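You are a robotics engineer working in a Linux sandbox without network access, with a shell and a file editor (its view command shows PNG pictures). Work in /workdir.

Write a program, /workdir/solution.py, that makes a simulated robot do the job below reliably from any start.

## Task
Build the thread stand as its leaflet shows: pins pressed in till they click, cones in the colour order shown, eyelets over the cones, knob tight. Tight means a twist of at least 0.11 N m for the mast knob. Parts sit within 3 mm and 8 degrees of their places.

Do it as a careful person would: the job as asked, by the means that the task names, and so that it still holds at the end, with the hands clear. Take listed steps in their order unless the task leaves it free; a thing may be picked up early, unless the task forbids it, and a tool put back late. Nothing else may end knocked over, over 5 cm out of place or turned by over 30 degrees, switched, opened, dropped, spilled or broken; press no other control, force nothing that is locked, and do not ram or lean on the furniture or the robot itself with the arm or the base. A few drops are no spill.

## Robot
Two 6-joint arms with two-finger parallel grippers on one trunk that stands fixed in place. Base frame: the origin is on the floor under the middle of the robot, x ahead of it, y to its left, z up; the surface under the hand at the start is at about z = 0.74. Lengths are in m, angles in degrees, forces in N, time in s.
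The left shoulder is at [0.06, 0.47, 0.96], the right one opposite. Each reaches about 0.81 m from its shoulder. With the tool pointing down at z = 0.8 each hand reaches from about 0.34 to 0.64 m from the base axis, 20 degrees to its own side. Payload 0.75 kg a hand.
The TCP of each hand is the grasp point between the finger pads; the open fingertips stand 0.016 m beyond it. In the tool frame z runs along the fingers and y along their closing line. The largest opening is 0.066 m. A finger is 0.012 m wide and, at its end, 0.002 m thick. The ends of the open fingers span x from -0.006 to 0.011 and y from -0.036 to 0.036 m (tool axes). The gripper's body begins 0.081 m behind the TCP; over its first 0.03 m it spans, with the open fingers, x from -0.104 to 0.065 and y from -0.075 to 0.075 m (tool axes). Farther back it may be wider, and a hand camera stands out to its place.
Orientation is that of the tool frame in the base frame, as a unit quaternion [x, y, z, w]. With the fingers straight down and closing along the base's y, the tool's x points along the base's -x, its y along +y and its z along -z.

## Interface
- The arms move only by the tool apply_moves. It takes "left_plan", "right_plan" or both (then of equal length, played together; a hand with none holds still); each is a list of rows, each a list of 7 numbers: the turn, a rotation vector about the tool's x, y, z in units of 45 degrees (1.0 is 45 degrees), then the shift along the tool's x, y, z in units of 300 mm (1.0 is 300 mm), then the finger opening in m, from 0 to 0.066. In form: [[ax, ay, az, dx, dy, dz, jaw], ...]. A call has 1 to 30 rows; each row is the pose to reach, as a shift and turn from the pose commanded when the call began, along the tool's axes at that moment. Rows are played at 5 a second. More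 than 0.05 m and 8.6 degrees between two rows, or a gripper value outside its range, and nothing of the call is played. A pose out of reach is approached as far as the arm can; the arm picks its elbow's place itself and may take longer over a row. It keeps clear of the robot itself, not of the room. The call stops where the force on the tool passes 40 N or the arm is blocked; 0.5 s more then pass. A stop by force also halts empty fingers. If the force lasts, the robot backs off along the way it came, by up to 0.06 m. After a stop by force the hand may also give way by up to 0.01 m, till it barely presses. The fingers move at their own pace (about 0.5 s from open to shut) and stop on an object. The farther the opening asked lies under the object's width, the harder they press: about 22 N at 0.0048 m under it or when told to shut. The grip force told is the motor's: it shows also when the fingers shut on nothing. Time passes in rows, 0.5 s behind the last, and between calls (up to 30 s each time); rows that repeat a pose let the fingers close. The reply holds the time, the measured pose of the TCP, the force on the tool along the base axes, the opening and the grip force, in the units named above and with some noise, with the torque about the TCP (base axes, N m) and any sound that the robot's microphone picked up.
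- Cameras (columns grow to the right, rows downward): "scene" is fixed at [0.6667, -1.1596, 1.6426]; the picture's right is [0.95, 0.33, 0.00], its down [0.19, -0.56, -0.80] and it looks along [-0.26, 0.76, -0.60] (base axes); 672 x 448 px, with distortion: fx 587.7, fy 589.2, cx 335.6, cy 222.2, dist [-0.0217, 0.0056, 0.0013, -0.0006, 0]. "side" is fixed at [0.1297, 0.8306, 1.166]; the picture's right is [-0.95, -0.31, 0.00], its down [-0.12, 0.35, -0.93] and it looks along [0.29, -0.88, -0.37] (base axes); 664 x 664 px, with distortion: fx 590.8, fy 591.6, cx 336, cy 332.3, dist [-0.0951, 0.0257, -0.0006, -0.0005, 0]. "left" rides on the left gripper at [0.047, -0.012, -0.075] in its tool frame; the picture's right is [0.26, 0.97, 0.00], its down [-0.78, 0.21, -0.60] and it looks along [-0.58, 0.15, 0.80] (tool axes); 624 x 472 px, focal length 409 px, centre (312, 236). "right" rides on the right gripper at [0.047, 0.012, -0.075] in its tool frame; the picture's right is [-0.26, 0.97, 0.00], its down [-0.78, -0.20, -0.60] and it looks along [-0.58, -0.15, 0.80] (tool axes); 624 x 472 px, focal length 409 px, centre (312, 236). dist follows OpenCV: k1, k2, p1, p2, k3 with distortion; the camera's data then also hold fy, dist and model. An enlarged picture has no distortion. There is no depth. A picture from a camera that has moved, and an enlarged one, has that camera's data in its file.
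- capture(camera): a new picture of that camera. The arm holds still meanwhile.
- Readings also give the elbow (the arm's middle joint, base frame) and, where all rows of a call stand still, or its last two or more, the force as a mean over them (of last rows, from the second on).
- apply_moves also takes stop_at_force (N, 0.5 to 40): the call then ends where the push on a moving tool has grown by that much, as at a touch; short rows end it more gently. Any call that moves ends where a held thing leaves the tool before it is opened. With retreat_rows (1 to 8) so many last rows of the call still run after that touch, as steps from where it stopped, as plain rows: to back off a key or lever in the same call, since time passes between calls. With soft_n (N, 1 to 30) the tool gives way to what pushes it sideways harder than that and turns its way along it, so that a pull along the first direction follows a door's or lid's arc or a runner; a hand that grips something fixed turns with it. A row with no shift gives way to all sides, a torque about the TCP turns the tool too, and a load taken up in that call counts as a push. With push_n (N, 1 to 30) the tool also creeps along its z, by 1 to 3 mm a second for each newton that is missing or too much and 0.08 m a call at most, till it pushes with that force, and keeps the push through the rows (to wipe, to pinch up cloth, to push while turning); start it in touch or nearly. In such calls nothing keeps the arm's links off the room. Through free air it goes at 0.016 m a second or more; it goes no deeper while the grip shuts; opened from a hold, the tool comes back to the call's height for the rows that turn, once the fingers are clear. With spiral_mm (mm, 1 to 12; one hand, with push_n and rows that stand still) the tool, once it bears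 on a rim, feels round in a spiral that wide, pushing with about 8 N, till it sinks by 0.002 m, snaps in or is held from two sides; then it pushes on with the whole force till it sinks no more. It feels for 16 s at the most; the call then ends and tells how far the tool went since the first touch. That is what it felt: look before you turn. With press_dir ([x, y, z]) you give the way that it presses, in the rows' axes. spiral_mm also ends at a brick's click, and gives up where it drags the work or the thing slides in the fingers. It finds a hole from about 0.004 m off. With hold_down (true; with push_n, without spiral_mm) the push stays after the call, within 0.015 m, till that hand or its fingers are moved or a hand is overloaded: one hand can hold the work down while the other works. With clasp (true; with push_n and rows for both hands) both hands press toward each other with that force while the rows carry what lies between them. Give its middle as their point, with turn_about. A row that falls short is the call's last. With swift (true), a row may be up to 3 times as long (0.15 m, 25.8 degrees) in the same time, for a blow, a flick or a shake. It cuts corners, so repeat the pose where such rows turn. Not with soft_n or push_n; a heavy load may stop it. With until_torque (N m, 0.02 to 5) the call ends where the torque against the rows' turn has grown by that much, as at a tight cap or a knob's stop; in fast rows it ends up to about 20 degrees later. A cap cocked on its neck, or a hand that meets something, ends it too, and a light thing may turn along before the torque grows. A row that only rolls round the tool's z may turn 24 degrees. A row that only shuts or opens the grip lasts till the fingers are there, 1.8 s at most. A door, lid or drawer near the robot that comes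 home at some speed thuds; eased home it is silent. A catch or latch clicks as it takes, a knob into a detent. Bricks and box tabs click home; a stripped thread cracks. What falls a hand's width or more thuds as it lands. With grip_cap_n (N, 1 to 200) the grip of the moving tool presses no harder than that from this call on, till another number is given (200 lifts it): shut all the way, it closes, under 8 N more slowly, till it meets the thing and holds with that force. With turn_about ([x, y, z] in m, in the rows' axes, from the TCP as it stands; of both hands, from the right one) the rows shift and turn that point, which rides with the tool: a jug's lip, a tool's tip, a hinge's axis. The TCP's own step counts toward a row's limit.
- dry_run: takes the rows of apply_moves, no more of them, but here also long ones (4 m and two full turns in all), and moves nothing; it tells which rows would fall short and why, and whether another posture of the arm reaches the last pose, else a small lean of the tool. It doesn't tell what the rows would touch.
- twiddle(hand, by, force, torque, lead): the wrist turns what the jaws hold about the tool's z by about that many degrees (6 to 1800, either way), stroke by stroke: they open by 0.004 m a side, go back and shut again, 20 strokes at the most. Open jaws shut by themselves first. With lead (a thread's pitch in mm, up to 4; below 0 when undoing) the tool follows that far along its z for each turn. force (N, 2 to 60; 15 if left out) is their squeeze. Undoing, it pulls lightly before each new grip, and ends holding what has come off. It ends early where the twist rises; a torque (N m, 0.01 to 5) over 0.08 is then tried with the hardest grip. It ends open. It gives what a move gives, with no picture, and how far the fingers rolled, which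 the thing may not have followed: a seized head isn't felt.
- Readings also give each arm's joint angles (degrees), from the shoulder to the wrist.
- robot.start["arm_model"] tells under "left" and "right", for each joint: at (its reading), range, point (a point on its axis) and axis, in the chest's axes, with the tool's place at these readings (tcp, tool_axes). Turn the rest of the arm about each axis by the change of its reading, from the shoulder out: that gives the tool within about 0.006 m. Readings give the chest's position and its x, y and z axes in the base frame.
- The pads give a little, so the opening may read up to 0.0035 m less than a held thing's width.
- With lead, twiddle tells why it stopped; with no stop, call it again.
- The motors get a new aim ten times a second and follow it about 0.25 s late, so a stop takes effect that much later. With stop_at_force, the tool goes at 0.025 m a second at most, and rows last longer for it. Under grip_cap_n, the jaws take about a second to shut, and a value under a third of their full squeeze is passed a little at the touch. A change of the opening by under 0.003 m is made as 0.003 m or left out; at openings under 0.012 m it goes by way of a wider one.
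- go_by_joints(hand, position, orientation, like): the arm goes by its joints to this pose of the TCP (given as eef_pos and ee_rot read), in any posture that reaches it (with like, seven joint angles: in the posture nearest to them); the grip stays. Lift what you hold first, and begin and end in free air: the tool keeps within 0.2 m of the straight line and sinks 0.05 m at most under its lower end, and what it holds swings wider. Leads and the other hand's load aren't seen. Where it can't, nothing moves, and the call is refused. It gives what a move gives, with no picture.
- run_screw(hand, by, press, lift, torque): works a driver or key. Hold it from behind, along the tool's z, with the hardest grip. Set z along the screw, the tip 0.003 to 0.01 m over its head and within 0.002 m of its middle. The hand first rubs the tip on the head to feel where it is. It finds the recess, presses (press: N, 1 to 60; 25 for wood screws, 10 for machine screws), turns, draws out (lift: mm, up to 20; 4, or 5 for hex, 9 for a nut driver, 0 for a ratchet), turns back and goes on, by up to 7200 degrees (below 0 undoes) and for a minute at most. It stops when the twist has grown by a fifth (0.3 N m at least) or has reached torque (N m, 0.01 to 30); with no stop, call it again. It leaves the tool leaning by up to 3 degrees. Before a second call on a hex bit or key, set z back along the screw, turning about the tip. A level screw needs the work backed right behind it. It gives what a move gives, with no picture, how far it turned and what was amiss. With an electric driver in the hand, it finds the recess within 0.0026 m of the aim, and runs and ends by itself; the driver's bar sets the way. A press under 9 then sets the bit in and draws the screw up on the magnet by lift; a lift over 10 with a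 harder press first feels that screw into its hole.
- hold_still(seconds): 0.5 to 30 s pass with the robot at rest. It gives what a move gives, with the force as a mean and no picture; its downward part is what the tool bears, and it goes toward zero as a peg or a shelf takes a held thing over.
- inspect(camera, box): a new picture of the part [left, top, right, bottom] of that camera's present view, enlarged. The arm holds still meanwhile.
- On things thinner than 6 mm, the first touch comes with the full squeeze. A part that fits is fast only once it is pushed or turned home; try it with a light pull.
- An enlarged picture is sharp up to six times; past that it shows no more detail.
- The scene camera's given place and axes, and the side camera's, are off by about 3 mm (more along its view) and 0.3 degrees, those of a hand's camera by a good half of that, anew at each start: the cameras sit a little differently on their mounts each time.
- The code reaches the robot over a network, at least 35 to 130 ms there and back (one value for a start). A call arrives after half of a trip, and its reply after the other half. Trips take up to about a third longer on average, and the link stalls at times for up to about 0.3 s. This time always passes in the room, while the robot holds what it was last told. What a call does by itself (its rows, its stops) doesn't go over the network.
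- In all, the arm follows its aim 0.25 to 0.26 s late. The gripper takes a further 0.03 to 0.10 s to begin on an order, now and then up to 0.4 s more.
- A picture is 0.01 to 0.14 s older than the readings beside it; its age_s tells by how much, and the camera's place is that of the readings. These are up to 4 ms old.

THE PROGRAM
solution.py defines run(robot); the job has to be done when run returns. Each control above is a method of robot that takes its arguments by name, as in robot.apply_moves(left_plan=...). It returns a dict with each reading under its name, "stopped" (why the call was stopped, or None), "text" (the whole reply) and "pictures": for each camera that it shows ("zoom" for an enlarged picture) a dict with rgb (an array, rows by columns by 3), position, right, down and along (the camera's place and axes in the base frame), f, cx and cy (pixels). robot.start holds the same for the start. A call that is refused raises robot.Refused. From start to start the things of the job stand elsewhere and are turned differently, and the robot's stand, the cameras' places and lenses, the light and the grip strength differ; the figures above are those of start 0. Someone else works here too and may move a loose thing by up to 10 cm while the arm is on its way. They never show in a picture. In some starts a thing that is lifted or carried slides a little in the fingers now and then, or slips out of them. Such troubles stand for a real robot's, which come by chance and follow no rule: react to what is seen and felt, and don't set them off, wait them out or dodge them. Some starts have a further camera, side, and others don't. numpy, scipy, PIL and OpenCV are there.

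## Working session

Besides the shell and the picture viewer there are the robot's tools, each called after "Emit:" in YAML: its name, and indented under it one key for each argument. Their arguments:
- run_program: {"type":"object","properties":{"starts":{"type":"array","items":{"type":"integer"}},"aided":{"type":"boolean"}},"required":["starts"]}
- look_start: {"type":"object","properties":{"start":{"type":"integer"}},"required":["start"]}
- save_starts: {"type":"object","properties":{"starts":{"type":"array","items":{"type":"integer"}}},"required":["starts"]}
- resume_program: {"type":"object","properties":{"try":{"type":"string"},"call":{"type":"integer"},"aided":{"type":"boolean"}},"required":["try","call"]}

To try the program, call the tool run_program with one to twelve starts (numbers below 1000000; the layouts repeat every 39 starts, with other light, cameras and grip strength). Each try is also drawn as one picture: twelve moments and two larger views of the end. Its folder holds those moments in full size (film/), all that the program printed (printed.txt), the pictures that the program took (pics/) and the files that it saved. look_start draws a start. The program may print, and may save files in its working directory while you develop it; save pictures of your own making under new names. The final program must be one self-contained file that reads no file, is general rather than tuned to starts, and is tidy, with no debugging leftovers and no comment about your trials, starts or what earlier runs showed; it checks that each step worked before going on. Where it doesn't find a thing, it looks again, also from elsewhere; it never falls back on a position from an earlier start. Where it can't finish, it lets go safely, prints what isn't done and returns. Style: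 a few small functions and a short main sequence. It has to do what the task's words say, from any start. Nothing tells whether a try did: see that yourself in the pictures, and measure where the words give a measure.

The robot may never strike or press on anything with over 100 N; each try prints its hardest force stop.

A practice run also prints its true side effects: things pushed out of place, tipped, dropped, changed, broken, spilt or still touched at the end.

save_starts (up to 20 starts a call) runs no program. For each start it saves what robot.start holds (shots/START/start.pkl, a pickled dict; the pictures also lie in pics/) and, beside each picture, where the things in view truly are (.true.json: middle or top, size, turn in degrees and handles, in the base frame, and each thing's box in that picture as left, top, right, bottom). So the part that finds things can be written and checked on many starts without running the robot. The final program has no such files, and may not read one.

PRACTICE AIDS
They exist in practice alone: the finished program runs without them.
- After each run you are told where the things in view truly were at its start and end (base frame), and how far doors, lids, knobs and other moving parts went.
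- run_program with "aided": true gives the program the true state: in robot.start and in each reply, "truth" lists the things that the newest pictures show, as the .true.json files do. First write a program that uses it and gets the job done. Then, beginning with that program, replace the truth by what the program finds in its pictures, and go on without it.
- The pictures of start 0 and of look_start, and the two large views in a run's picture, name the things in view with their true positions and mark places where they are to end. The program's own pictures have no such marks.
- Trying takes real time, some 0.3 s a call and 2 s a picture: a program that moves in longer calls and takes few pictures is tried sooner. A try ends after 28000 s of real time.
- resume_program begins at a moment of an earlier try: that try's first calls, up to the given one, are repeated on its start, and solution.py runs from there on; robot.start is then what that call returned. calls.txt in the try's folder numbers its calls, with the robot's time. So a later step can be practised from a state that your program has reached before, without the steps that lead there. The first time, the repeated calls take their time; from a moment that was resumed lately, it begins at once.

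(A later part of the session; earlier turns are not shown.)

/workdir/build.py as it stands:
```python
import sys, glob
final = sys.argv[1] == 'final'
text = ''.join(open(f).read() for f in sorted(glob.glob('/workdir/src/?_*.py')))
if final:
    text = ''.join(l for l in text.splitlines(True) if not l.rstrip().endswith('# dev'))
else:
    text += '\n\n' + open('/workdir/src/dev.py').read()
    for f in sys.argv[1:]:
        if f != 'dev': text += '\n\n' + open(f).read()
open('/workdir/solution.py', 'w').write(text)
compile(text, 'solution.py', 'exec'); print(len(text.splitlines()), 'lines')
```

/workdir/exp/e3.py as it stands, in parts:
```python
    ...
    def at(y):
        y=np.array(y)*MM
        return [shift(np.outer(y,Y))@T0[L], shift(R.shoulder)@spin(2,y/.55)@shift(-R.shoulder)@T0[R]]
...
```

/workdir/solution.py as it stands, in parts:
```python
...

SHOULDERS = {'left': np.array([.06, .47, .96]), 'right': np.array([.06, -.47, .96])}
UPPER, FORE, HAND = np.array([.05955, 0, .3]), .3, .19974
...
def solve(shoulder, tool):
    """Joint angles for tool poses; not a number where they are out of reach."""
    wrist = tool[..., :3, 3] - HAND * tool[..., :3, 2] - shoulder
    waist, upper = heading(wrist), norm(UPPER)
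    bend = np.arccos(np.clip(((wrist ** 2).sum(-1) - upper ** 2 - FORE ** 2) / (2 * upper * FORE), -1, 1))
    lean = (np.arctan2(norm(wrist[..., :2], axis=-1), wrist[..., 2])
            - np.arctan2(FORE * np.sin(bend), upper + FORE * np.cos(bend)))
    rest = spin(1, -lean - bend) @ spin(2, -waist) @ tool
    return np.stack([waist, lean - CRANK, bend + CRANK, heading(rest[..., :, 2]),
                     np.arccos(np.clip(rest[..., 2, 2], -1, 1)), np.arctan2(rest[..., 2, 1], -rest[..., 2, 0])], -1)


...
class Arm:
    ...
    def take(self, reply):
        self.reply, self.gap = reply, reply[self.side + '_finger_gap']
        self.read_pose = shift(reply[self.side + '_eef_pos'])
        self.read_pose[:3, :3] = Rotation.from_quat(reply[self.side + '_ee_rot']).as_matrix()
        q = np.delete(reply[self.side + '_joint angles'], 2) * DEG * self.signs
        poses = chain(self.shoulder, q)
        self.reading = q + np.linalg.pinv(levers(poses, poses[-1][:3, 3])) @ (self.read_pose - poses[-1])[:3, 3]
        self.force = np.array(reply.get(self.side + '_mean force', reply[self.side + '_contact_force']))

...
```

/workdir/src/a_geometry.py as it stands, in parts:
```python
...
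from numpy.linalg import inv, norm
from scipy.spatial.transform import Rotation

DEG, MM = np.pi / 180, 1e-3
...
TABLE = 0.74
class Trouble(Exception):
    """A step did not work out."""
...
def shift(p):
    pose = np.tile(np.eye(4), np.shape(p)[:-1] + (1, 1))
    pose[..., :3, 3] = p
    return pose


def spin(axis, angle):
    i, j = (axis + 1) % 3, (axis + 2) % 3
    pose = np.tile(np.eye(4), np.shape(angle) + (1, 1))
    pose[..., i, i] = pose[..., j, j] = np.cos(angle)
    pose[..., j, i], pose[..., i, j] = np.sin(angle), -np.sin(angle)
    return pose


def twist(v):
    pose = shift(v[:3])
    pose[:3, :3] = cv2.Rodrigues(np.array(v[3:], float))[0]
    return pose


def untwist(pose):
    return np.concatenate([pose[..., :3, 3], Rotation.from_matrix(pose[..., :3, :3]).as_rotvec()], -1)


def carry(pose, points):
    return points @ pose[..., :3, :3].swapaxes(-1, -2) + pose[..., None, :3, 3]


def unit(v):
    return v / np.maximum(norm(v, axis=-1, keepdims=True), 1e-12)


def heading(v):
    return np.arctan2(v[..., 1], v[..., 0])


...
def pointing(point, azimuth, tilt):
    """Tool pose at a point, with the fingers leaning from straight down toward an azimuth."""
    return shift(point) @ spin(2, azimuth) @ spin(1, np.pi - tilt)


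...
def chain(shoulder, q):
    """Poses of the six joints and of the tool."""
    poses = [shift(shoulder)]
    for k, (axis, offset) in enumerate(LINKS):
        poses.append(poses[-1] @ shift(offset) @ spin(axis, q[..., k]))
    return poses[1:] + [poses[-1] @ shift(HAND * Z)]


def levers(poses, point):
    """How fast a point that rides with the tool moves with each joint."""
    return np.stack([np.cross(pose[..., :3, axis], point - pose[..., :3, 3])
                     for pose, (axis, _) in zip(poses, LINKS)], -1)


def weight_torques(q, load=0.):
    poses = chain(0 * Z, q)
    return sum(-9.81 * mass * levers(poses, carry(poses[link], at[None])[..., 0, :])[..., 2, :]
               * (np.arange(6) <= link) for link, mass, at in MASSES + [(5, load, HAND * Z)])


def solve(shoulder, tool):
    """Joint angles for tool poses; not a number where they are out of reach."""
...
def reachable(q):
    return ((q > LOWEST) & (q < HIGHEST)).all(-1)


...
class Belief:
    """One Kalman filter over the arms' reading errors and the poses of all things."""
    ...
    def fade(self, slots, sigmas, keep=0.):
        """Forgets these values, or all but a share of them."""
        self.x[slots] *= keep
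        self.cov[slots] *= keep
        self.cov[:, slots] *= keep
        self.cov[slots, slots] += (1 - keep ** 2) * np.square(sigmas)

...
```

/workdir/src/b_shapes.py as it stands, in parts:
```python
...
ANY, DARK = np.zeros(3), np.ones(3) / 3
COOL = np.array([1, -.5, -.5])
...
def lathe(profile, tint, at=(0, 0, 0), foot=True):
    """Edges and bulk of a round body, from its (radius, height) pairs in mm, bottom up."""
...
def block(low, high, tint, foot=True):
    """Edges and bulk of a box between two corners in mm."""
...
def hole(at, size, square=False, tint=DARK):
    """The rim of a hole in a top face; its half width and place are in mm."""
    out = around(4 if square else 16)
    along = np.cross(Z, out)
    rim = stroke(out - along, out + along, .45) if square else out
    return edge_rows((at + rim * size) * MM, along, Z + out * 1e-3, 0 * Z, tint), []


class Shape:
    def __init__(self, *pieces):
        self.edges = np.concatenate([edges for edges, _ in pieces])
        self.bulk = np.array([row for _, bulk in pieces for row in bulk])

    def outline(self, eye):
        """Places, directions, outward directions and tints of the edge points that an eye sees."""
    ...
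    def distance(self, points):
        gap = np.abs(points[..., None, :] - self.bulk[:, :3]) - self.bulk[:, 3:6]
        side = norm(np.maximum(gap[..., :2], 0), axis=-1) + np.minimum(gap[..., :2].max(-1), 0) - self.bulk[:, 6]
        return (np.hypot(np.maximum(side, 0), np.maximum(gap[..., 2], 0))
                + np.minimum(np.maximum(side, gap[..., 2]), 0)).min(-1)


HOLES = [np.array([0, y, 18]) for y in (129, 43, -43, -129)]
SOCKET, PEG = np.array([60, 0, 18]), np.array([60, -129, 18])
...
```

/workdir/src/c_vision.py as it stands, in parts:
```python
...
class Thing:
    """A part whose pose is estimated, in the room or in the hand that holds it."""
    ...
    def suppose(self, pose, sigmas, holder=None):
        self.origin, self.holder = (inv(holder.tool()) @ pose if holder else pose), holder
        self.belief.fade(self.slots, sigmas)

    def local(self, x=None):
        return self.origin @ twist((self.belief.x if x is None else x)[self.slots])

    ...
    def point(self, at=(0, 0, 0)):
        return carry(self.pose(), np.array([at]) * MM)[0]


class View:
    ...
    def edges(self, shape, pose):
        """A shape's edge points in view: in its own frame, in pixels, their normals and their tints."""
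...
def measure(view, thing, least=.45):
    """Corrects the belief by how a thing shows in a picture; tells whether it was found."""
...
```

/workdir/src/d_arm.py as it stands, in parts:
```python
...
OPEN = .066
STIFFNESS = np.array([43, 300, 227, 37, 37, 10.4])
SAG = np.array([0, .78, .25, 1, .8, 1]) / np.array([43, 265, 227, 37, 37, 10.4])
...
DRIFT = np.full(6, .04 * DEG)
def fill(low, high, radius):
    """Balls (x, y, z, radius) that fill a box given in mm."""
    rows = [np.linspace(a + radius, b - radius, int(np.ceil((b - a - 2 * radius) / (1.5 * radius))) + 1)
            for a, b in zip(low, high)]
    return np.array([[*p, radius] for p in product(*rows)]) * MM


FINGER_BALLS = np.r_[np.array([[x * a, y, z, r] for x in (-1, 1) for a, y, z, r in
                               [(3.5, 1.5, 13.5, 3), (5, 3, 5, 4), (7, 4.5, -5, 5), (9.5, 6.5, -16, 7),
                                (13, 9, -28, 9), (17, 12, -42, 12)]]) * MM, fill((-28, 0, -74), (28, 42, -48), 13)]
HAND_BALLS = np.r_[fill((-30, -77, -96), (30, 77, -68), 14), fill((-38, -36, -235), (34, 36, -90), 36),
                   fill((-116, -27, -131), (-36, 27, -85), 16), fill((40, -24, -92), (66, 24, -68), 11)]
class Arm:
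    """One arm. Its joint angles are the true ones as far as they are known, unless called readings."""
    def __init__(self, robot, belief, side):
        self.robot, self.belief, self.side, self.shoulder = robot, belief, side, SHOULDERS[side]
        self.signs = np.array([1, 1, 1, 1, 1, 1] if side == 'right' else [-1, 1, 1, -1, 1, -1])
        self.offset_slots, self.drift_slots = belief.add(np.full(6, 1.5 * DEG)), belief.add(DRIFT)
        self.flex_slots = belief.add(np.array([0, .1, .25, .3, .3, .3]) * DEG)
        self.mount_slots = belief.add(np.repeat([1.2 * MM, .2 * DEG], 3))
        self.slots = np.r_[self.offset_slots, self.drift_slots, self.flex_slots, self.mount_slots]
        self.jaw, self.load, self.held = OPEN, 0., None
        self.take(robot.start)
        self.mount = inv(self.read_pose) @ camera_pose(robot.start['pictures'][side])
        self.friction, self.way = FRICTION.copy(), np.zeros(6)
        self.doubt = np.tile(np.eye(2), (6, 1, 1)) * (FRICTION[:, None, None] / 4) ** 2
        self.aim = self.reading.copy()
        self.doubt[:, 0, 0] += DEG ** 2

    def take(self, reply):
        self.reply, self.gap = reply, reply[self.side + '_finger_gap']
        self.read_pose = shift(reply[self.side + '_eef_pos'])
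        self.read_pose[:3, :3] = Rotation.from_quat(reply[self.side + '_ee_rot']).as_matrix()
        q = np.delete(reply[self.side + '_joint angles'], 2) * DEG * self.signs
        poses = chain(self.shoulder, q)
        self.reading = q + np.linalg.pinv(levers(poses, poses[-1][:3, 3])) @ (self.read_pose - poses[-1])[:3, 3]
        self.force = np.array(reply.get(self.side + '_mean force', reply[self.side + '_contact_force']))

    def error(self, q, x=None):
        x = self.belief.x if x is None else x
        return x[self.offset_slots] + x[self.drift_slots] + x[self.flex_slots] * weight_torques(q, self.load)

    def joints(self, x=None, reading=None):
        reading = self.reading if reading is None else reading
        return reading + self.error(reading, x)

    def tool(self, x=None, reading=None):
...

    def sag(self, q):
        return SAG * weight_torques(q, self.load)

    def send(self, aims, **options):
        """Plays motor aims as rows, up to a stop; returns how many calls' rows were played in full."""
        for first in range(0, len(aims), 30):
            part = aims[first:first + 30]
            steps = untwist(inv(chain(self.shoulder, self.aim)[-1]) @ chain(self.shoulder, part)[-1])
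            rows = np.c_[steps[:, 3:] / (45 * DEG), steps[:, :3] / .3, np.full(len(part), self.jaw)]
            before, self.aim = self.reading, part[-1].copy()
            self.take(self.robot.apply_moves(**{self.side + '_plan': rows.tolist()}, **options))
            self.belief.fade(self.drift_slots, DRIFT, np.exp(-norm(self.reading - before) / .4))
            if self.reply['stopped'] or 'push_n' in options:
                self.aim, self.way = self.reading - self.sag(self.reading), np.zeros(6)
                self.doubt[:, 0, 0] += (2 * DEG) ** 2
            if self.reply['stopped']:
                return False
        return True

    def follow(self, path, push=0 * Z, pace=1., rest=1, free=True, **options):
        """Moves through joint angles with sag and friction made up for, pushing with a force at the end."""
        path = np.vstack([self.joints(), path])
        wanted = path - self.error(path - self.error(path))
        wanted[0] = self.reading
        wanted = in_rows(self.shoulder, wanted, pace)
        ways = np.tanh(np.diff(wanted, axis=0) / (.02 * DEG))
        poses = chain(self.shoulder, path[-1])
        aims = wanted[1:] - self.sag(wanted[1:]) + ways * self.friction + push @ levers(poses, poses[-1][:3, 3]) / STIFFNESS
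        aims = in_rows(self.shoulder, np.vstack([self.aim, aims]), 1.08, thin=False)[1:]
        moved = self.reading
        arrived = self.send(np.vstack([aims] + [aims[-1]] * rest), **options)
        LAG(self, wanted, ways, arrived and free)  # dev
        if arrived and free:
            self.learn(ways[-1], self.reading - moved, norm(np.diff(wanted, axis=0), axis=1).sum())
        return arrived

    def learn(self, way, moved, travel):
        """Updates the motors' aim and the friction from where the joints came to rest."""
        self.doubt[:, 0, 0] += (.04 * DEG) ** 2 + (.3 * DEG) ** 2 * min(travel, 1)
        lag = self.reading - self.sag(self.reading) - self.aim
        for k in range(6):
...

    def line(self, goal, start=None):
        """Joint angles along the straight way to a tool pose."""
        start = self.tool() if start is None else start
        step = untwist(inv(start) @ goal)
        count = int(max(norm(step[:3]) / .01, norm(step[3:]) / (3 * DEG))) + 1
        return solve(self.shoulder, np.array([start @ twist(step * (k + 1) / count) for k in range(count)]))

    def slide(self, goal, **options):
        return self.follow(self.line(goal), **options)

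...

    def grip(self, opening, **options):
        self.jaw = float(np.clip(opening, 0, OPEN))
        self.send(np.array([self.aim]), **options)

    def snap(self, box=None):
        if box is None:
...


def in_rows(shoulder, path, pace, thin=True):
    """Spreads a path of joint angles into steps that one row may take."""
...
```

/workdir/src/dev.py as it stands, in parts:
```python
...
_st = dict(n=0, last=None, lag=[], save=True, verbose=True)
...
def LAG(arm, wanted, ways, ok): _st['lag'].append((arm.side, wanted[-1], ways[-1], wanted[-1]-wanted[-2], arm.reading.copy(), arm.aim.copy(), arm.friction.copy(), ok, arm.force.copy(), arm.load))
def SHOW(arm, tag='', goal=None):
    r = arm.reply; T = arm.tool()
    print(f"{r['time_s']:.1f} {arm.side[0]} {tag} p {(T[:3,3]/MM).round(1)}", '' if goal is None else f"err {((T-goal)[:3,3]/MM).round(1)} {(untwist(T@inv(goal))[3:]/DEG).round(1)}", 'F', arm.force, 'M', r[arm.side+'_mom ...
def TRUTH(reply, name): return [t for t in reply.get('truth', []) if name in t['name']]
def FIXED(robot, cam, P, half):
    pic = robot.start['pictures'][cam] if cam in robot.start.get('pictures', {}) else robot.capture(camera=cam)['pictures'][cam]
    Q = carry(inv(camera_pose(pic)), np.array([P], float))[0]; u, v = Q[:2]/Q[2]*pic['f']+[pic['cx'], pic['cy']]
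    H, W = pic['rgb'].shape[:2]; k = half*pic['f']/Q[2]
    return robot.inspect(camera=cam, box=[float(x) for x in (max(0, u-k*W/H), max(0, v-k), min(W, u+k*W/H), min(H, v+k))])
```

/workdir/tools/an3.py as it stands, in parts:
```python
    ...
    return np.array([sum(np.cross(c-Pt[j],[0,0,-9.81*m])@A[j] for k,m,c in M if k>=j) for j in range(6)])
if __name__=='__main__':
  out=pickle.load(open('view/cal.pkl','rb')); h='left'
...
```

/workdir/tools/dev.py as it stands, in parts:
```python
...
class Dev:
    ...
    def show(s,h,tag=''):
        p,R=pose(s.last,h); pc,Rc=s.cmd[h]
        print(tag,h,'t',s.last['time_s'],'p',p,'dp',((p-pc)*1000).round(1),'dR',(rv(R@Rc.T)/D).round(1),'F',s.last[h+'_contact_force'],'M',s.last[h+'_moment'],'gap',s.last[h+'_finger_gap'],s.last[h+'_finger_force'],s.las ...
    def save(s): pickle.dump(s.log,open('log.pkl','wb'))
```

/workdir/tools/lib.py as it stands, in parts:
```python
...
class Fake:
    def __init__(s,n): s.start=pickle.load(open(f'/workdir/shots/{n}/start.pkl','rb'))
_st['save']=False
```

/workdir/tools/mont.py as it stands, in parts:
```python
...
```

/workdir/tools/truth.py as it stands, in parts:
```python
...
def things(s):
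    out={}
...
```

View /workdir/view/a.png

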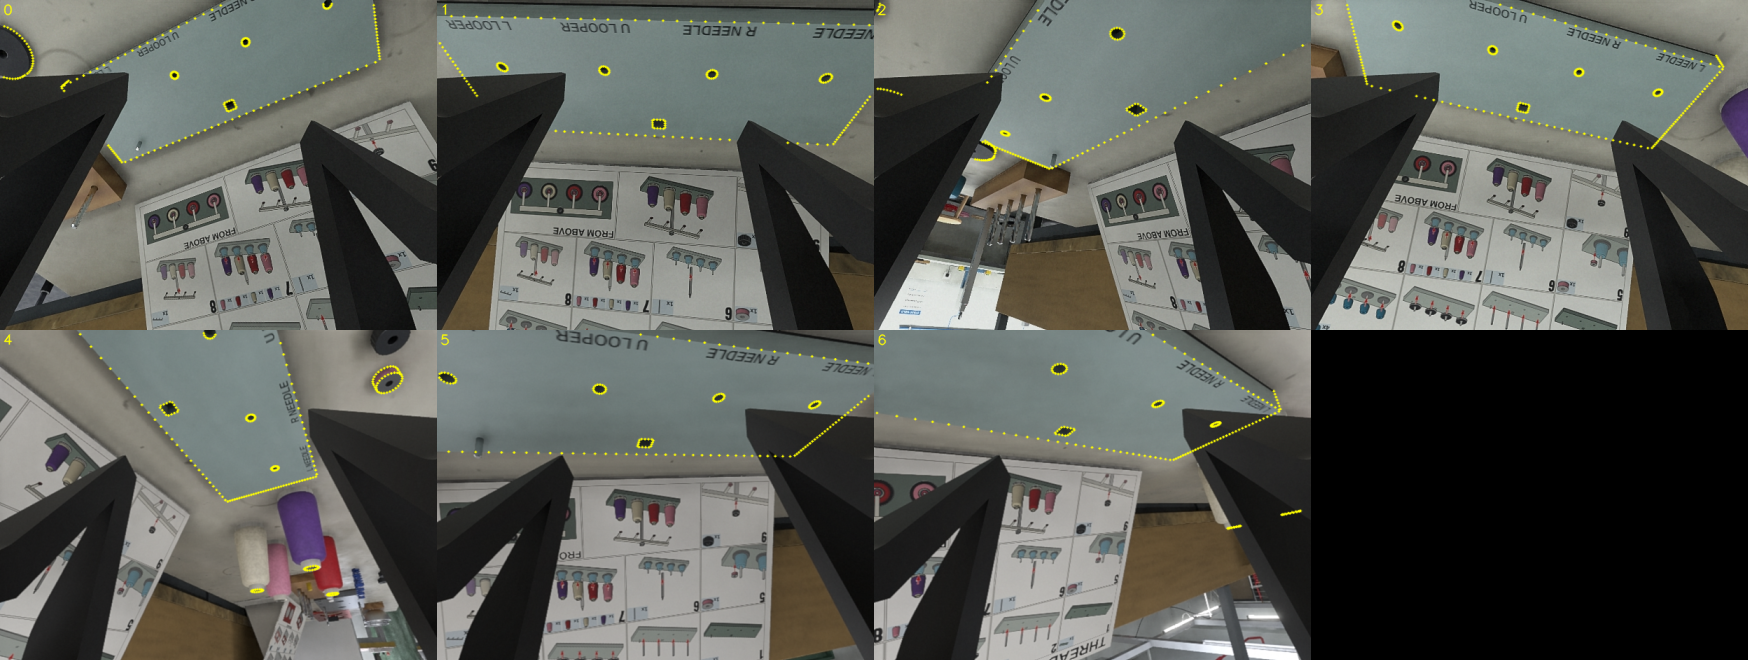

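```bash
cd /workdir/src
python - <<'E'
s=open('b_shapes.py').read()
s=s[:s.index('HOLES = [')]+'''ROW = (129, 43, -43, -129)
HOLES = [np.array([0, y, 22]) for y in ROW]
SOCKET, PEG = np.array([60, 0, 22]), np.array([60, -129, 22])
BASE = Shape(block((-42, -170, 0), (78, 170, 22), COOL, foot=False), hole(SOCKET, 6.1, square=True),
             *(hole(at, 4.1) for at in HOLES))
PIN = Shape(lathe([(2.5, 0), (4, 1.5), (4, 101.5), (2.5, 103)], ANY))
PAD = Shape(lathe([(29, 0), (29, 7.2), (28, 8)], DARK), hole((0, 0, 8), 5.5, tint=ANY))
HOLDER = Shape(lathe([(21, 0), (17.7, 33), (15.4, 37)], COOL), hole((0, 0, 37), 4.5))
BOBBIN = Shape(lathe([(10.5, 0), (10.5, 9)], ANY), hole((0, 0, 9), 3.1))
MAST = Shape(block((-6, -6, 0), (6, 6, 199), ANY), block((-4, -4, 199), (4, 4, 211), ANY, foot=False),
             lathe([(3, 211), (3, 222.8), (1.8, 224)], ANY, foot=False))
CONE = Shape(lathe([(24.8, 4), (27.8, 16), (21.5, 96), (13, 104)], ANY, foot=False),
             lathe([(11.5, 104), (11.3, 110)], ANY, foot=False), hole((0, 0, 110), 8.8))
BAR = Shape(block((-9, -140, 0), (9, 140, 12), -DARK, foot=False), hole((0, 0, 12), 4.2, square=True),
            *(block((-53, y - 4, 3), (-9, y + 4, 9), -DARK, foot=False) for y in ROW),
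            *(lathe([(7, 3), (7, 9)], ANY, (-60, y, 0), foot=False) for y in ROW))
KNOB = Shape(lathe([(12, 0), (12, 12)], DARK), hole((0, 0, 12), 3, tint=ANY))
'''
s=s.replace('''        self.bulk = np.array([row for _, bulk in pieces for row in bulk])
''','''        self.bulk = np.array([row for _, bulk in pieces for row in bulk])
        self.span = norm(self.edges[:, 0], axis=1).max()
''')
open('b_shapes.py','w').write(s)

s=open('d_arm.py').read()
a=s.index('STIFFNESS ='); b=s.index('DRIFT =')
s=s[:a]+'''STIFFNESS = np.array([43, 380, 380, 76, 100, 10.4])
FRICTION = np.array([.26, .2, .48, .14, .13, .35]) * DEG
'''+s[b:]
a=s.index('        self.friction, self.way'); b=s.index('    def take(')
s=s[:a]+'''        self.aim, self.doubt = self.reading - self.sag(self.reading), np.full(6, 30.)

'''+s[b:]
a=s.index('    def sag('); b=s.index('    def line(')
s=s[:a]+'''    def sag(self, q):
        return weight_torques(q, self.load) / STIFFNESS

    def friction(self, q):
        return FRICTION + np.abs(self.sag(q)) * [0, .43, 0, 0, 0, 0]

    def send(self, aims, **options):
        """Plays the motors' aims as rows; tells whether nothing stopped them."""
        for first in range(0, len(aims), 30):
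            part = aims[first:first + 30]
            steps = untwist(inv(chain(self.shoulder, self.aim)[-1]) @ chain(self.shoulder, part)[-1])
            rows = np.c_[steps[:, 3:] / (45 * DEG), steps[:, :3] / .3, np.full(len(part), self.jaw)]
            before, self.aim = self.reading, part[-1].copy()
            self.take(self.robot.apply_moves(**{self.side + '_plan': rows.tolist()}, **options))
            self.belief.fade(self.drift_slots, DRIFT, np.exp(-norm(self.reading - before) / .4))
            self.doubt += .15 + 8 * norm(self.reading - before)
            if self.reply['stopped'] or 'push_n' in options:
                self.aim, self.doubt = self.reading - self.sag(self.reading), np.full(6, 30.)
            if self.reply['stopped']:
                return False
        return True

    def follow(self, *legs, push=0 * Z, free=True, **options):
        """Moves along legs of (joint angles, pace), making up for sag and friction, pushing with a force."""
        aims, start = [self.aim], self.reading
        for path, pace in legs:
            wanted = np.vstack([start, path - self.error(path - self.error(path))])
            wanted = in_rows(self.shoulder, wanted, pace)
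            ways = np.tanh(np.diff(wanted, axis=0) / (.015 * DEG))
            aims += [*(wanted[1:] - self.sag(wanted[1:]) + ways * self.friction(wanted[1:]))]
            aims, start = aims + aims[-1:] * (pace > .1), wanted[-1]
        poses = chain(self.shoulder, start)
        aims = np.array(aims) + np.outer(np.arange(len(aims)) > 0, push @ levers(poses, poses[-1][:3, 3]) / STIFFNESS)
        arrived = self.send(in_rows(self.shoulder, aims, 1.15, thin=False)[1:], **options)
        LAG(self, wanted, ways, arrived and free)  # dev
        if arrived and free:
            self.learn(ways[-1], pace < .1)
        return arrived

    def learn(self, ways, slow):
        """Corrects where the motors are thought to aim by where the joints came to rest."""
        lag, friction = self.reading - self.sag(self.reading) - self.aim, self.friction(self.reading)
        dragged = (np.abs(ways) > .9) & slow
        surprise = np.where(dragged, lag + ways * friction, lag - np.clip(lag, -1.3 * friction, 1.3 * friction))
        gain = self.doubt / (self.doubt + 1)
        self.aim, self.doubt = self.aim + gain * surprise, np.where(dragged, gain, self.doubt)

'''+s[b:]
a=s.index('    def slide('); b=s.index('    def grip(')
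s=s[:a]+'''    def slide(self, goal, pace=.6, **options):
        return self.follow((self.line(goal), pace), **options)

    def settle(self, goal, within=MM, at=0 * Z, tries=4, legs=()):
        """Eases down to a pose, all joints on the move, until a point of the tool is near enough to its place."""
        q, above = solve(self.shoulder, np.array([goal, shift(5 * MM * Z) @ goal]))
        run_up = above - np.where(q - above > -.02 * DEG, .35, -.35) * DEG
        for _ in range(tries):
            self.follow(*legs, (run_up, .6), (np.linspace(run_up, q, 2)[1:], .075))
            miss, legs = carry(goal - self.tool(), at[None])[0], ()
            SHOW(self, 'settle', goal)  # dev
            if norm(miss * [1, 1, .5]) < within:
                return True
        return False

'''+s[b:]
open('d_arm.py','w').write(s)
E
cat > e_plan.py <<'E'


# ---------------------------------------------------------------- planning

FOREARM_BALLS = np.array([[0, 0, z, .04] for z in np.arange(0, .31, .05)])
ROOM = .025


def balls_of(thing):
    """Balls that fill a held thing, in the tool's frame."""
    balls = np.concatenate([fill((c - h) / MM, (c + h) / MM, np.clip(h.min() / MM, 4, 14)) for c, h in
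                            ((row[:3], np.maximum(row[3:6] + row[6] * (X + Y), 4 * MM)) for row in thing.shape.bulk)])
    balls = balls[thing.shape.distance(balls[:, :3]) < -.25 * balls[:, 3]]
    return np.c_[carry(thing.local(), balls[:, :3]), balls[:, 3]]


def body(arm, q, opening, loaded=True):
    """Centres and radii of balls that fill the forearm and hand, with what it holds."""
    fingers = [(FINGER_BALLS + [0, opening / 2, 0, 0]) * [1, side, 1, 1] for side in (-1, 1)]
    hand = np.concatenate([HAND_BALLS, *fingers] + ([balls_of(arm.held)] if arm.held and loaded else []))
    poses = chain(arm.shoulder, q)
    return (np.concatenate([carry(poses[-1], hand[:, :3]), carry(poses[2], FOREARM_BALLS[:, :3])], -2),
            np.r_[hand[:, 3], FOREARM_BALLS[:, 3]])


def clearance(cell, arm, q, opening=None, skip=(), loaded=True, floor=TABLE):
    """How far the arm at these joint angles stays from all that is known, up to a limit."""
    centres, radii = body(arm, q, arm.gap if opening is None else opening, loaded)
    radii = np.broadcast_to(radii, centres.shape[:-1])
    gaps = np.minimum(centres[..., 2] - floor - radii, 2 * ROOM)
    for thing in cell.things:
        if thing.holder is not arm and thing not in skip:
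            pose = thing.pose()
            near = ((centres - pose[:3, 3]) ** 2).sum(-1) < (thing.shape.span + radii + 2 * ROOM) ** 2
            gaps[near] = np.minimum(gaps[near], thing.shape.distance(carry(inv(pose), centres[near])) - radii[near])
    other = cell.other(arm)
    others, sizes = body(other, other.joints(), other.gap, loaded=False)
    near = (np.abs(centres - (others.max(0) + others.min(0)) / 2) < np.ptp(others, axis=0) / 2 + .12).all(-1)
    gaps[near] = np.minimum(gaps[near], (cdist(centres[near], others) - sizes).min(1) - radii[near])
    return gaps.min(-1)


def travel(a, b):
    return norm((a - b) * [.55, .55, .4, .2, .25, .15], axis=-1)


def route(cell, arm, goal, skip=()):
    """Joint angles to pass on the way to a goal, so that nothing is touched."""
    ends = np.array([arm.joints(), goal])
    end_room = clearance(cell, arm, ends, skip=skip)
    blend = np.clip(cell.random.uniform(-.5, 1.5, (160, 1)), 0, 1)
    offsets = cell.random.uniform((-.2, -.1, 0), (.03, .1, .3), (160, 3)) * cell.random.uniform(.15, 1, (160, 1))
    spots = solve(arm.shoulder, shift(offsets) @ chain(arm.shoulder, ends[0] + blend * (goal - ends[0]))[-1])
    spots = spots[reachable(spots)]
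    nodes = np.r_[ends, spots[clearance(cell, arm, spots, skip=skip) > ROOM]]
    costs, proven = travel(nodes[:, None], nodes) + .05, set()
    for _ in range(150):
        before = dijkstra(costs, indices=0, return_predecessors=True)[1]
        if before[1] < 0:
            break
        path = [1]
        while path[0]:
            path.insert(0, before[path[0]])
        for a, b in zip(path, path[1:]):
            if (a, b) not in proven:
                q = np.linspace(nodes[a], nodes[b], int(costs[a, b] / .012))
                needed = np.minimum((end_room - 3 * MM + .12 * travel(q[:, None], ends)).min(1), ROOM)
                if (clearance(cell, arm, q, skip=skip) < needed).any():
                    costs[a, b] = costs[b, a] = 0
                    break
                proven.add((a, b))
        else:
            return [(np.linspace(nodes[a], nodes[b], 12)[1:], 1.) for a, b in zip(path, path[1:])]
    raise Trouble(f'no free way for the {arm.side} arm')


def go(cell, arm, tool, skip=()):
    if not arm.follow(*route(cell, arm, solve(arm.shoulder, tool), skip)):
        raise Trouble(f'the {arm.side} arm was stopped on its way')
E
sed -i 's/^from scipy.spatial.transform import Rotation/from scipy.sparse.csgraph import dijkstra\nfrom scipy.spatial.distance import cdist\nfrom scipy.spatial.transform import Rotation/' a_geometry.py
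cat >> dev.py <<'E'
import builtins
_log = open('log.txt', 'w') if 'runs' in os.getcwd() else None
def print(*a, **k):
    builtins.print(*a, **k, file=_log, flush=True) if _log else builtins.print(*a, **k)
E
cat > ../exp/common.py <<'E'
class Cell0:
    def __init__(s,robot):
        s.robot=robot; s.belief=B=Belief(); s.arms=[Arm(robot,B,'left'),Arm(robot,B,'right')]; s.random=np.random.default_rng(0); s.things=[]
    def other(s,arm): return s.arms[arm is s.arms[0]]
    def add(s,name,shape,x,y,z=TABLE,yaw=0,sg=(1,1,.2,.05,.05,.05)):
        t=Thing(s.belief,name,shape,shift([x,y,z])@spin(2,yaw*DEG),np.array(sg)*np.repeat([MM,DEG],3)); s.things.append(t); return t
def gaze(arm, P, dist, az, tilt, px=(0,-.3)):
    T = pointing(0*Z, az*DEG, tilt*DEG); C = T@arm.mount
    return shift(np.array(P)-carry(C, unit(np.array([[*px,1.]]))*dist)[0])@T
def radial(arm,P): return heading(np.array(P)-arm.shoulder)/DEG
def zoom(arm, P, half):
    Q = carry(inv(arm.tool()@arm.mount), np.array([P]))[0]; u,v = Q[:2]/Q[2]*408.7+[312,236]; k=max(half*408.7/Q[2],40)
    u=np.clip(u,k*1.32,624-k*1.32); v=np.clip(v,k,472-k)
    return arm.snap([max(0,u-k*1.32),max(0,v-k),min(624,u+k*1.32),min(472,v+k)])
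def park(c,arm): go(c,arm,pointing(arm.shoulder+[.28,0,.08],0,.2))
def start4(robot):
    c=Cell0(robot); c.base=c.add('base',BASE,.492,.085,sg=(2,2,.2,.02,.02,.5))
    c.pins=[c.add('pin',PIN,.585,-.14-.05*k,.744,sg=(1,1,.3,.5,.5,.05)) for k in range(4)]
    c.mast=c.add('mast',MAST,.584,-.34,.744,sg=(1,1,.3,.5,.5,1))
    c.pads=[c.add('pad',PAD,*p) for p in [(.394,-.128),(.486,-.156),(.341,.017),(.343,-.264)]]
    c.holders=[c.add('holder',HOLDER,*p) for p in [(.357,-.364),(.499,-.321),(.448,-.397),(.318,-.132)]]
    c.cones=[c.add('cone',CONE,*p) for p in [(.57,.494),(.479,.507),(.584,.396),(.488,.326)]]
    c.bobbin=c.add('bobbin',BOBBIN,.371,.159); c.knob=c.add('knob',KNOB,.385,.115,sg=(15,15,.2,.05,.05,.05))
    c.bar=c.add('bar',BAR,.386,.4155,yaw=9,sg=(2,2,.2,.05,.05,1))
    c.rack=c.add('rack',Shape(block((-30,-130,0),(30,130,30),ANY)),.585,-.24)
    c.leaf=c.add('leaflet',Shape(block((0,-200,0),(200,200,80),ANY),block((45,-200,0),(200,200,160),ANY),block((90,-200,0),(200,200,245),ANY)),.61,.085)
    return c
def calibrate(c,arm):
    P=c.base.point((10,0,22)); a=radial(arm,P)
    for dist,az,tilt in [(.33,a,10),(.25,a+25,20),(.22,a-25,30),(.3,0,15),(.25,a,35)]:
        T=gaze(arm,P,dist,az,tilt); q=solve(arm.shoulder,T)
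        if reachable(q) and clearance(c,arm,q[None])[0]>.01: go(c,arm,T); measure(arm.snap(),c.base)
def save_state(c,name):
    pickle.dump(dict(x=c.belief.x,cov=c.belief.cov,th=[(t.origin,t.holder and t.holder.side) for t in c.things],arms=[(a.aim,a.doubt,a.jaw,a.load,a.mount,a.held and c.things.index(a.held)) for a in c.arms]),open(name+'.state','wb')); print('STATE',name,'call',_st.get('calls'))
class Counting:
    def __init__(s,robot,n=0): s._r=robot; _st['calls']=n
    def __getattr__(s,k):
        v=getattr(s._r,k)
        if not callable(v) or k=='Refused': return v
        def f(**kw): _st['calls']+=1; return v(**kw)
        return f
def load_state(robot,make,path,start):
    d=pickle.load(open(path,'rb')); now=robot.start; robot.start=pickle.load(open(f'/workdir/shots/{start}/start.pkl','rb')); c=make(robot)
    c.belief.x,c.belief.cov=d['x'],d['cov']; side={a.side:a for a in c.arms}
    for t,(o,h) in zip(c.things,d['th']): t.origin,t.holder=o,side.get(h)
    for a,v in zip(c.arms,d['arms']): a.aim,a.doubt,a.jaw,a.load,a.mount,h=v; a.held=None if h is None else c.things[h]; a.take(now)
    return c
def take(c,arm,t,height,az,tilt,opening,sg=(.7,.7,.7,1,1,1)):
    T=pointing(t.point((0,0,height)),az*DEG,tilt*DEG); H=T@shift(-.06*Z)
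    arm.grip(OPEN); go(c,arm,H); measure(arm.snap(),t); measure(zoom(arm,t.point((0,0,height)),.04),t)
    T=pointing(t.point((0,0,height)),az*DEG,tilt*DEG); arm.jaw=opening
    arm.settle(T,legs=[(arm.line(shift(5*MM*Z)@T),.4)]); arm.grip(0); SHOW(arm,'gripped',T)
    t.suppose(t.pose(),np.array(sg)*np.repeat([MM,DEG],3),arm); arm.held=t
E
cat > ../exp/e4.py <<'E'
def run(robot):
    robot=Counting(robot); c=start4(robot); L,R=c.arms
    park(c,L); calibrate(c,R); pin=c.pins[0]
    take(c,R,pin,50,radial(R,pin.point()),35,.03)
    R.slide(shift(.06*Z)@R.tool(),.4); SHOW(R,'lifted')
    R.snap(); measure(zoom(R,pin.point((0,0,15)),.025),pin); FIXED(robot,'side',pin.point((0,0,30)),.06); print('in hand',untwist(inv(pin.origin)@pin.local()))
    P=c.base.point(HOLES[3]); az=radial(R,P)
    def tool_for(h):
        T=pointing(0*Z,az*DEG,35*DEG); G=T@pin.local(); ax=np.cross(G[:3,2],Z); T=twist([0,0,0,*ax])@T
        return shift(c.base.point(HOLES[3])+Z*h-(T@pin.local())[:3,3])@T
    go(c,R,tool_for(.03)); v=R.snap(); measure(v,c.base); measure(zoom(R,pin.point((0,0,15)),.025),pin)
    R.settle(tool_for(.002),at=pin.local()[:3,3]); R.snap(); FIXED(robot,'side',P,.04); print('tip',(pin.point()-P)/MM)
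    R.send(np.array([R.aim])); save_state(c,'hover')
    down=R.tool()[2,:3]*-1
    R.send(np.array([R.aim]*3),push_n=15,spiral_mm=4,press_dir=down.tolist()); SHOW(R,'spiral'); print(R.reply['text'][-600:]); print('tip',(pin.point()-P)/MM)
    R.snap(); FIXED(robot,'side',P,.06)
    R.send(np.array([R.aim]*10),push_n=28,press_dir=down.tolist()); SHOW(R,'push'); print('tip',(pin.point()-P)/MM)
    R.snap(); FIXED(robot,'side',P,.06)
    R.grip(.03); R.slide(R.tool()@shift(-.08*Z)); R.grip(OPEN); v=R.snap(); measure(v,c.base); print(c.base.point()); FIXED(robot,'side',P+.04*Z,.08)
E
cd ..; python build.py exp/common.py exp/e4.py
```

```text
725 lines
```

Emit:
run_program:
  starts: [4]
  aided: true

```text
start 4: the program crashed; ended at 3 s after 1 calls; force stops 0; side effects: none; picture: runs/013_start4/film.png
truly, at the start (base frame, m): felt pad middle [0.394, -0.128, 0.744], turned -2.0 degrees; cone holder middle [0.357, -0.364, 0.759], turned 176.0 degrees; overlock cone middle [0.57, 0.494, 0.795], turned 160.0 degrees; felt pad middle [0.486, -0.156, 0.744], turned -103.0 degrees; cone holder middle [0.499, -0.321, 0.759], turned -17.0 degrees; overlock cone middle [0.479, 0.507, 0.795], turned 115.0 degrees; felt pad middle [0.341, 0.017, 0.744], turned 157.0 degrees; cone holder middle [0.448, -0.397, 0.759], turned -106.0 degrees; overlock cone middle [0.584, 0.396, 0.795], turned -32.0 degrees; felt pad middle [0.343, -0.264, 0.744], turned -21.0 degrees; cone holder middle [0.318, -0.132, 0.759], turned 64.0 degrees; overlock cone middle [0.488, 0.326, 0.795], turned 96.0 degrees; mast middle [0.584, -0.34, 0.856], turned -90.0 degrees; guide bar middle [0.357, 0.411, 0.746], turned -81.0 degrees; wound bobbin middle [0.371, 0.159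, 0.745], turned 111.0 degrees; spool pin middle [0.585, -0.14, 0.795], turned -90.0 degrees
truly, at the end (base frame, m): felt pad middle [0.394, -0.128, 0.744], turned -2.0 degrees; cone holder middle [0.357, -0.364, 0.759], turned 176.0 degrees; overlock cone middle [0.57, 0.494, 0.795], turned 160.0 degrees; felt pad middle [0.486, -0.156, 0.744], turned -103.0 degrees; cone holder middle [0.499, -0.321, 0.759], turned -17.0 degrees; overlock cone middle [0.479, 0.507, 0.795], turned 115.0 degrees; felt pad middle [0.341, 0.017, 0.744], turned 157.0 degrees; cone holder middle [0.448, -0.397, 0.759], turned -106.0 degrees; overlock cone middle [0.584, 0.396, 0.795], turned -32.0 degrees; felt pad middle [0.343, -0.264, 0.744], turned -21.0 degrees; cone holder middle [0.318, -0.132, 0.759], turned 64.0 degrees; overlock cone middle [0.488, 0.326, 0.795], turned 96.0 degrees; mast middle [0.584, -0.34, 0.856], turned -90.0 degrees; guide bar middle [0.357, 0.411, 0.746], turned -81.0 degrees; wound bobbin middle [0.371, 0.159, 0.745], turned 111.0 degrees; spool pin middle [0.585, -0.14, 0.795], turned -90.0 degrees
Traceback (most recent call last):
  File "solution.py", line 709, in run
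    park(c,L); calibrate(c,R); pin=c.pins[0]
    ~~~~^^^^^
  File "solution.py", line 666, in park
    def park(c,arm): go(c,arm,pointing(arm.shoulder+[.28,0,.08],0,.2))
                     ~~^^^^^^^^^^^^^^^^^^^^^^^^^^^^^^^^^^^^^^^^^^^^^^^
  File "solution.py", line 615, in go
    if not arm.follow(*route(cell, arm, solve(arm.shoulder, tool), skip)):
           ~~~~~~~~~~^^^^^^^^^^^^^^^^^^^^^^^^^^^^^^^^^^^^^^^^^^^^^^^^^^^^
  File "solution.py", line 484, in follow
    LAG(self, wanted, ways, arrived and free)  # dev
    ~~~^^^^^^^^^^^^^^^^^^^^^^^^^^^^^^^^^^^^^^
  File "solution.py", line 636, in LAG
    def LAG(arm, wanted, ways, ok): _st['lag'].append((arm.side, wanted[-1], ways[-1], wanted[-1]-wanted[-2], arm.reading.copy(), arm.aim.copy(), arm.friction.copy(), ok, arm.force.copy(), arm.load))
                                                                                                                                                  ^^^^^^^^^^^^^^^^^
AttributeError: 'function' object has no attribute 'copy'
```

```bash
cd /workdir; d=$(ls -d runs/* | tail -1); cut -c1-220 $d/log.txt; cat $d/printed.txt | tail; python tools/mont.py view/a.png 4 0.7 $(ls $d/pics/*.png | tail -12)
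```

```text
  File "solution.py", line 615, in go
    if not arm.follow(*route(cell, arm, solve(arm.shoulder, tool), skip)):
           ~~~~~~~~~~^^^^^^^^^^^^^^^^^^^^^^^^^^^^^^^^^^^^^^^^^^^^^^^^^^^^
  File "solution.py", line 484, in follow
    LAG(self, wanted, ways, arrived and free)  # dev
    ~~~^^^^^^^^^^^^^^^^^^^^^^^^^^^^^^^^^^^^^^
  File "solution.py", line 636, in LAG
    def LAG(arm, wanted, ways, ok): _st['lag'].append((arm.side, wanted[-1], ways[-1], wanted[-1]-wanted[-2], arm.reading.copy(), arm.aim.copy(), arm.friction.copy(), ok, arm.force.copy(), arm.load))
                                                                                                                                                  ^^^^^^^^^^^^^^^^^
AttributeError: 'function' object has no attribute 'copy'
```

```bash
cd /workdir; sed -i '/^def LAG/c\def LAG(arm, wanted, ways, ok): pass' src/dev.py
cat > tools/mock.py <<'E'
"""Kinematic stand-in for the robot, to catch errors before a real try."""
import pickle, numpy as np, sys, os
from scipy.spatial.transform import Rotation
class Refused(Exception): pass
class Mock:
    Refused=Refused
    def __init__(s,G,n):
        s.G=G; s.start=pickle.load(open(f'/workdir/shots/{n}/start.pkl','rb')); s.t=0; s.cmd={}; s.gap={}; s.mount={}; s.calls=0; s.width=lambda h:0.
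        for h in('left','right'):
            T=G['shift'](s.start[h+'_eef_pos']); T[:3,:3]=Rotation.from_quat(s.start[h+'_ee_rot']).as_matrix()
            s.mount[h]=np.linalg.inv(T)@G['camera_pose'](s.start['pictures'][h]); s.cmd[h]=T; s.gap[h]=.066
        s.q={h:G['solve'](G['SHOULDERS'][h],s.cmd[h]) for h in s.cmd}
    def move(s,h,T):
        G=s.G; s.cmd[h]=T; q=G['solve'](G['SHOULDERS'][h],T); assert np.isfinite(q).all()
        assert np.linalg.norm(G['chain'](G['SHOULDERS'][h],q)[-1]-T)<1e-3, 'out of reach'
        g=G['weight_torques'](q)/G['STIFFNESS']; f=G['FRICTION']+abs(g)*[0,.43,0,0,0,0]; s.q[h]=np.clip(s.q[h],q+g-f,q+g+f)
    def reply(s):
        G=s.G; r=dict(time_s=s.t,stopped=None,text='',pictures={}); s.calls+=1
        for h in s.cmd:
            T=G['chain'](G['SHOULDERS'][h],s.q[h])[-1]; sg=np.array([1]*6 if h=='right' else[-1,1,1,-1,1,-1])
            r.update({h+'_eef_pos':T[:3,3].tolist(),h+'_ee_rot':Rotation.from_matrix(T[:3,:3]).as_quat().tolist(),h+'_joint angles':np.insert(np.degrees(s.q[h]*sg),2,0).tolist(),h+'_contact_force':[0,0,0],h+'_moment':[0,0,0],h+'_finger_gap':s.gap[h],h+'_finger_force':0})
        return r
    def apply_moves(s,left_plan=None,right_plan=None,**kw):
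        G=s.G
        for h,P in(('left',left_plan),('right',right_plan)):
            if P is None: continue
            P=np.array(P); assert 1<=len(P)<=30 and np.isfinite(P).all(); T0=s.cmd[h]
            for r in P:
                T=T0@G['twist'](np.r_[r[3:6]*.3,np.radians(r[:3]*45)]); d=G['untwist'](np.linalg.inv(s.cmd[h])@T)
                assert np.linalg.norm(d[:3])<.05 and np.degrees(np.linalg.norm(d[3:]))<8.6, d
                s.move(h,T); s.gap[h]=max(r[6],s.width(h))
            n=len(P)
        s.t+=.2*n+.6; return s.reply()
    def hold_still(s,seconds): s.t+=seconds; return s.reply()
    def pic(s,h,box=None):
        if h not in s.cmd: return s.start['pictures'][h]
        C=s.G['chain'](s.G['SHOULDERS'][h],s.q[h])[-1]@s.mount[h]; f,cx,cy=408.7,312,236
        if box:
            assert 0<=box[0]<box[2]<=624 and 0<=box[1]<box[3]<=472, box
            k=624/(box[2]-box[0]); f,cx,cy=f*k,(cx-box[0])*k,(cy-box[1])*k
        s.t+=.12; return dict(rgb=np.full((472,624,3),120,np.uint8),position=C[:3,3],right=C[:3,0],down=C[:3,1],along=C[:3,2],f=f,cx=cx,cy=cy)
    def capture(s,camera): return dict(pictures={camera:s.pic(camera)})
    def inspect(s,camera,box): return dict(pictures={'zoom':s.pic(camera,box)})
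if __name__=='__main__':
    os.chdir('/tmp'); G={}; exec(compile(open('/workdir/solution.py').read(),'/workdir/solution.py','exec'),G); G['_st'].update(save=False,verbose=False)
    import io,contextlib,time; t=time.time(); m=Mock(G,int(sys.argv[1]))
    with contextlib.redirect_stdout(open('/tmp/mock.txt','w')): G['run'](m)
    print('mock ok; sim',round(m.t),'calls',m.calls,'cpu',round(time.time()-t,1))
E
python build.py exp/common.py exp/e4.py; python tools/mock.py 4; cut -c1-150 /tmp/mock.txt | head
```

```text
725 lines
mock ok; sim 34 calls 18 cpu 1.3
17.8 r settle p [ 584.9 -139.6  791.4] err [-0.1  0.4 -2.6] [-0.   0.   0.1] F [0 0 0] M [0, 0, 0] gap 0.03 0  
19.6 r settle p [ 585. -140.  794.] err [-0.  0. -0.] [-0.  0.  0.] F [0 0 0] M [0, 0, 0] gap 0.03 0  
20.4 r gripped p [ 585. -140.  794.] err [-0.  0. -0.] [-0.  0.  0.] F [0 0 0] M [0, 0, 0] gap 0.0 0  
22.0 r lifted p [ 584.9 -140.1  853.9]  F [0 0 0] M [0, 0, 0] gap 0.0 0  
in hand [ 0.  0. -0. -0. -0. -0.]
25.9 r settle p [492.  -44.  813.9] err [-0. -0. -0.] [-0. -0.  0.] F [0 0 0] M [0, 0, 0] gap 0.0 0  
tip [-0.002 -0.015  1.977]
STATE hover call 25
28.0 r spiral p [492.  -44.  813.9]  F [0 0 0] M [0, 0, 0] gap 0.0 0  
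```

Emit:
run_program:
  starts: [4]
  aided: true

```text
start 4: the program ran to its end; ended at 48 s after 41 calls; force stops 1, the hardest at 40 N; side effects: none; picture: runs/014_start4/film.png
truly, at the start (base frame, m): felt pad middle [0.394, -0.128, 0.744], turned -2.0 degrees; cone holder middle [0.357, -0.364, 0.759], turned 176.0 degrees; overlock cone middle [0.57, 0.494, 0.795], turned 160.0 degrees; felt pad middle [0.486, -0.156, 0.744], turned -103.0 degrees; cone holder middle [0.499, -0.321, 0.759], turned -17.0 degrees; overlock cone middle [0.479, 0.507, 0.795], turned 115.0 degrees; felt pad middle [0.341, 0.017, 0.744], turned 157.0 degrees; cone holder middle [0.448, -0.397, 0.759], turned -106.0 degrees; overlock cone middle [0.584, 0.396, 0.795], turned -32.0 degrees; felt pad middle [0.343, -0.264, 0.744], turned -21.0 degrees; cone holder middle [0.318, -0.132, 0.759], turned 64.0 degrees; overlock cone middle [0.488, 0.326, 0.795], turned 96.0 degrees; mast middle [0.584, -0.34, 0.856], turned -90.0 degrees; guide bar middle [0.357, 0.411, 0.746], turned -81.0 degrees; wound bobbin middle [0.371, 0.159, 0.745], turned 111.0 degrees; spool pin middle [0.585, -0.14, 0.795], turned -90.0 degrees
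truly, at the end (base frame, m): felt pad middle [0.394, -0.128, 0.744], turned -2.0 degrees; cone holder middle [0.357, -0.364, 0.759], turned 176.0 degrees; overlock cone middle [0.57, 0.494, 0.795], turned 160.0 degrees; felt pad middle [0.486, -0.156, 0.744], turned -103.0 degrees; cone holder middle [0.499, -0.321, 0.759], turned -17.0 degrees; overlock cone middle [0.479, 0.507, 0.795], turned 115.0 degrees; felt pad middle [0.341, 0.017, 0.744], turned 157.0 degrees; cone holder middle [0.448, -0.397, 0.759], turned -106.0 degrees; overlock cone middle [0.584, 0.396, 0.795], turned -32.0 degrees; felt pad middle [0.343, -0.264, 0.744], turned -21.0 degrees; cone holder middle [0.318, -0.132, 0.759], turned 64.0 degrees; overlock cone middle [0.488, 0.326, 0.795], turned 96.0 degrees; mast middle [0.583, -0.342, 0.856], turned -89.0 degrees; guide bar middle [0.357, 0.411, 0.746], turned -81.0 degrees; wound bobbin middle [0.371, 0.159, 0.745], turned 111.0 degrees; spool pin middle [0.492, -0.044, 0.796], turned -74.0 degrees
```

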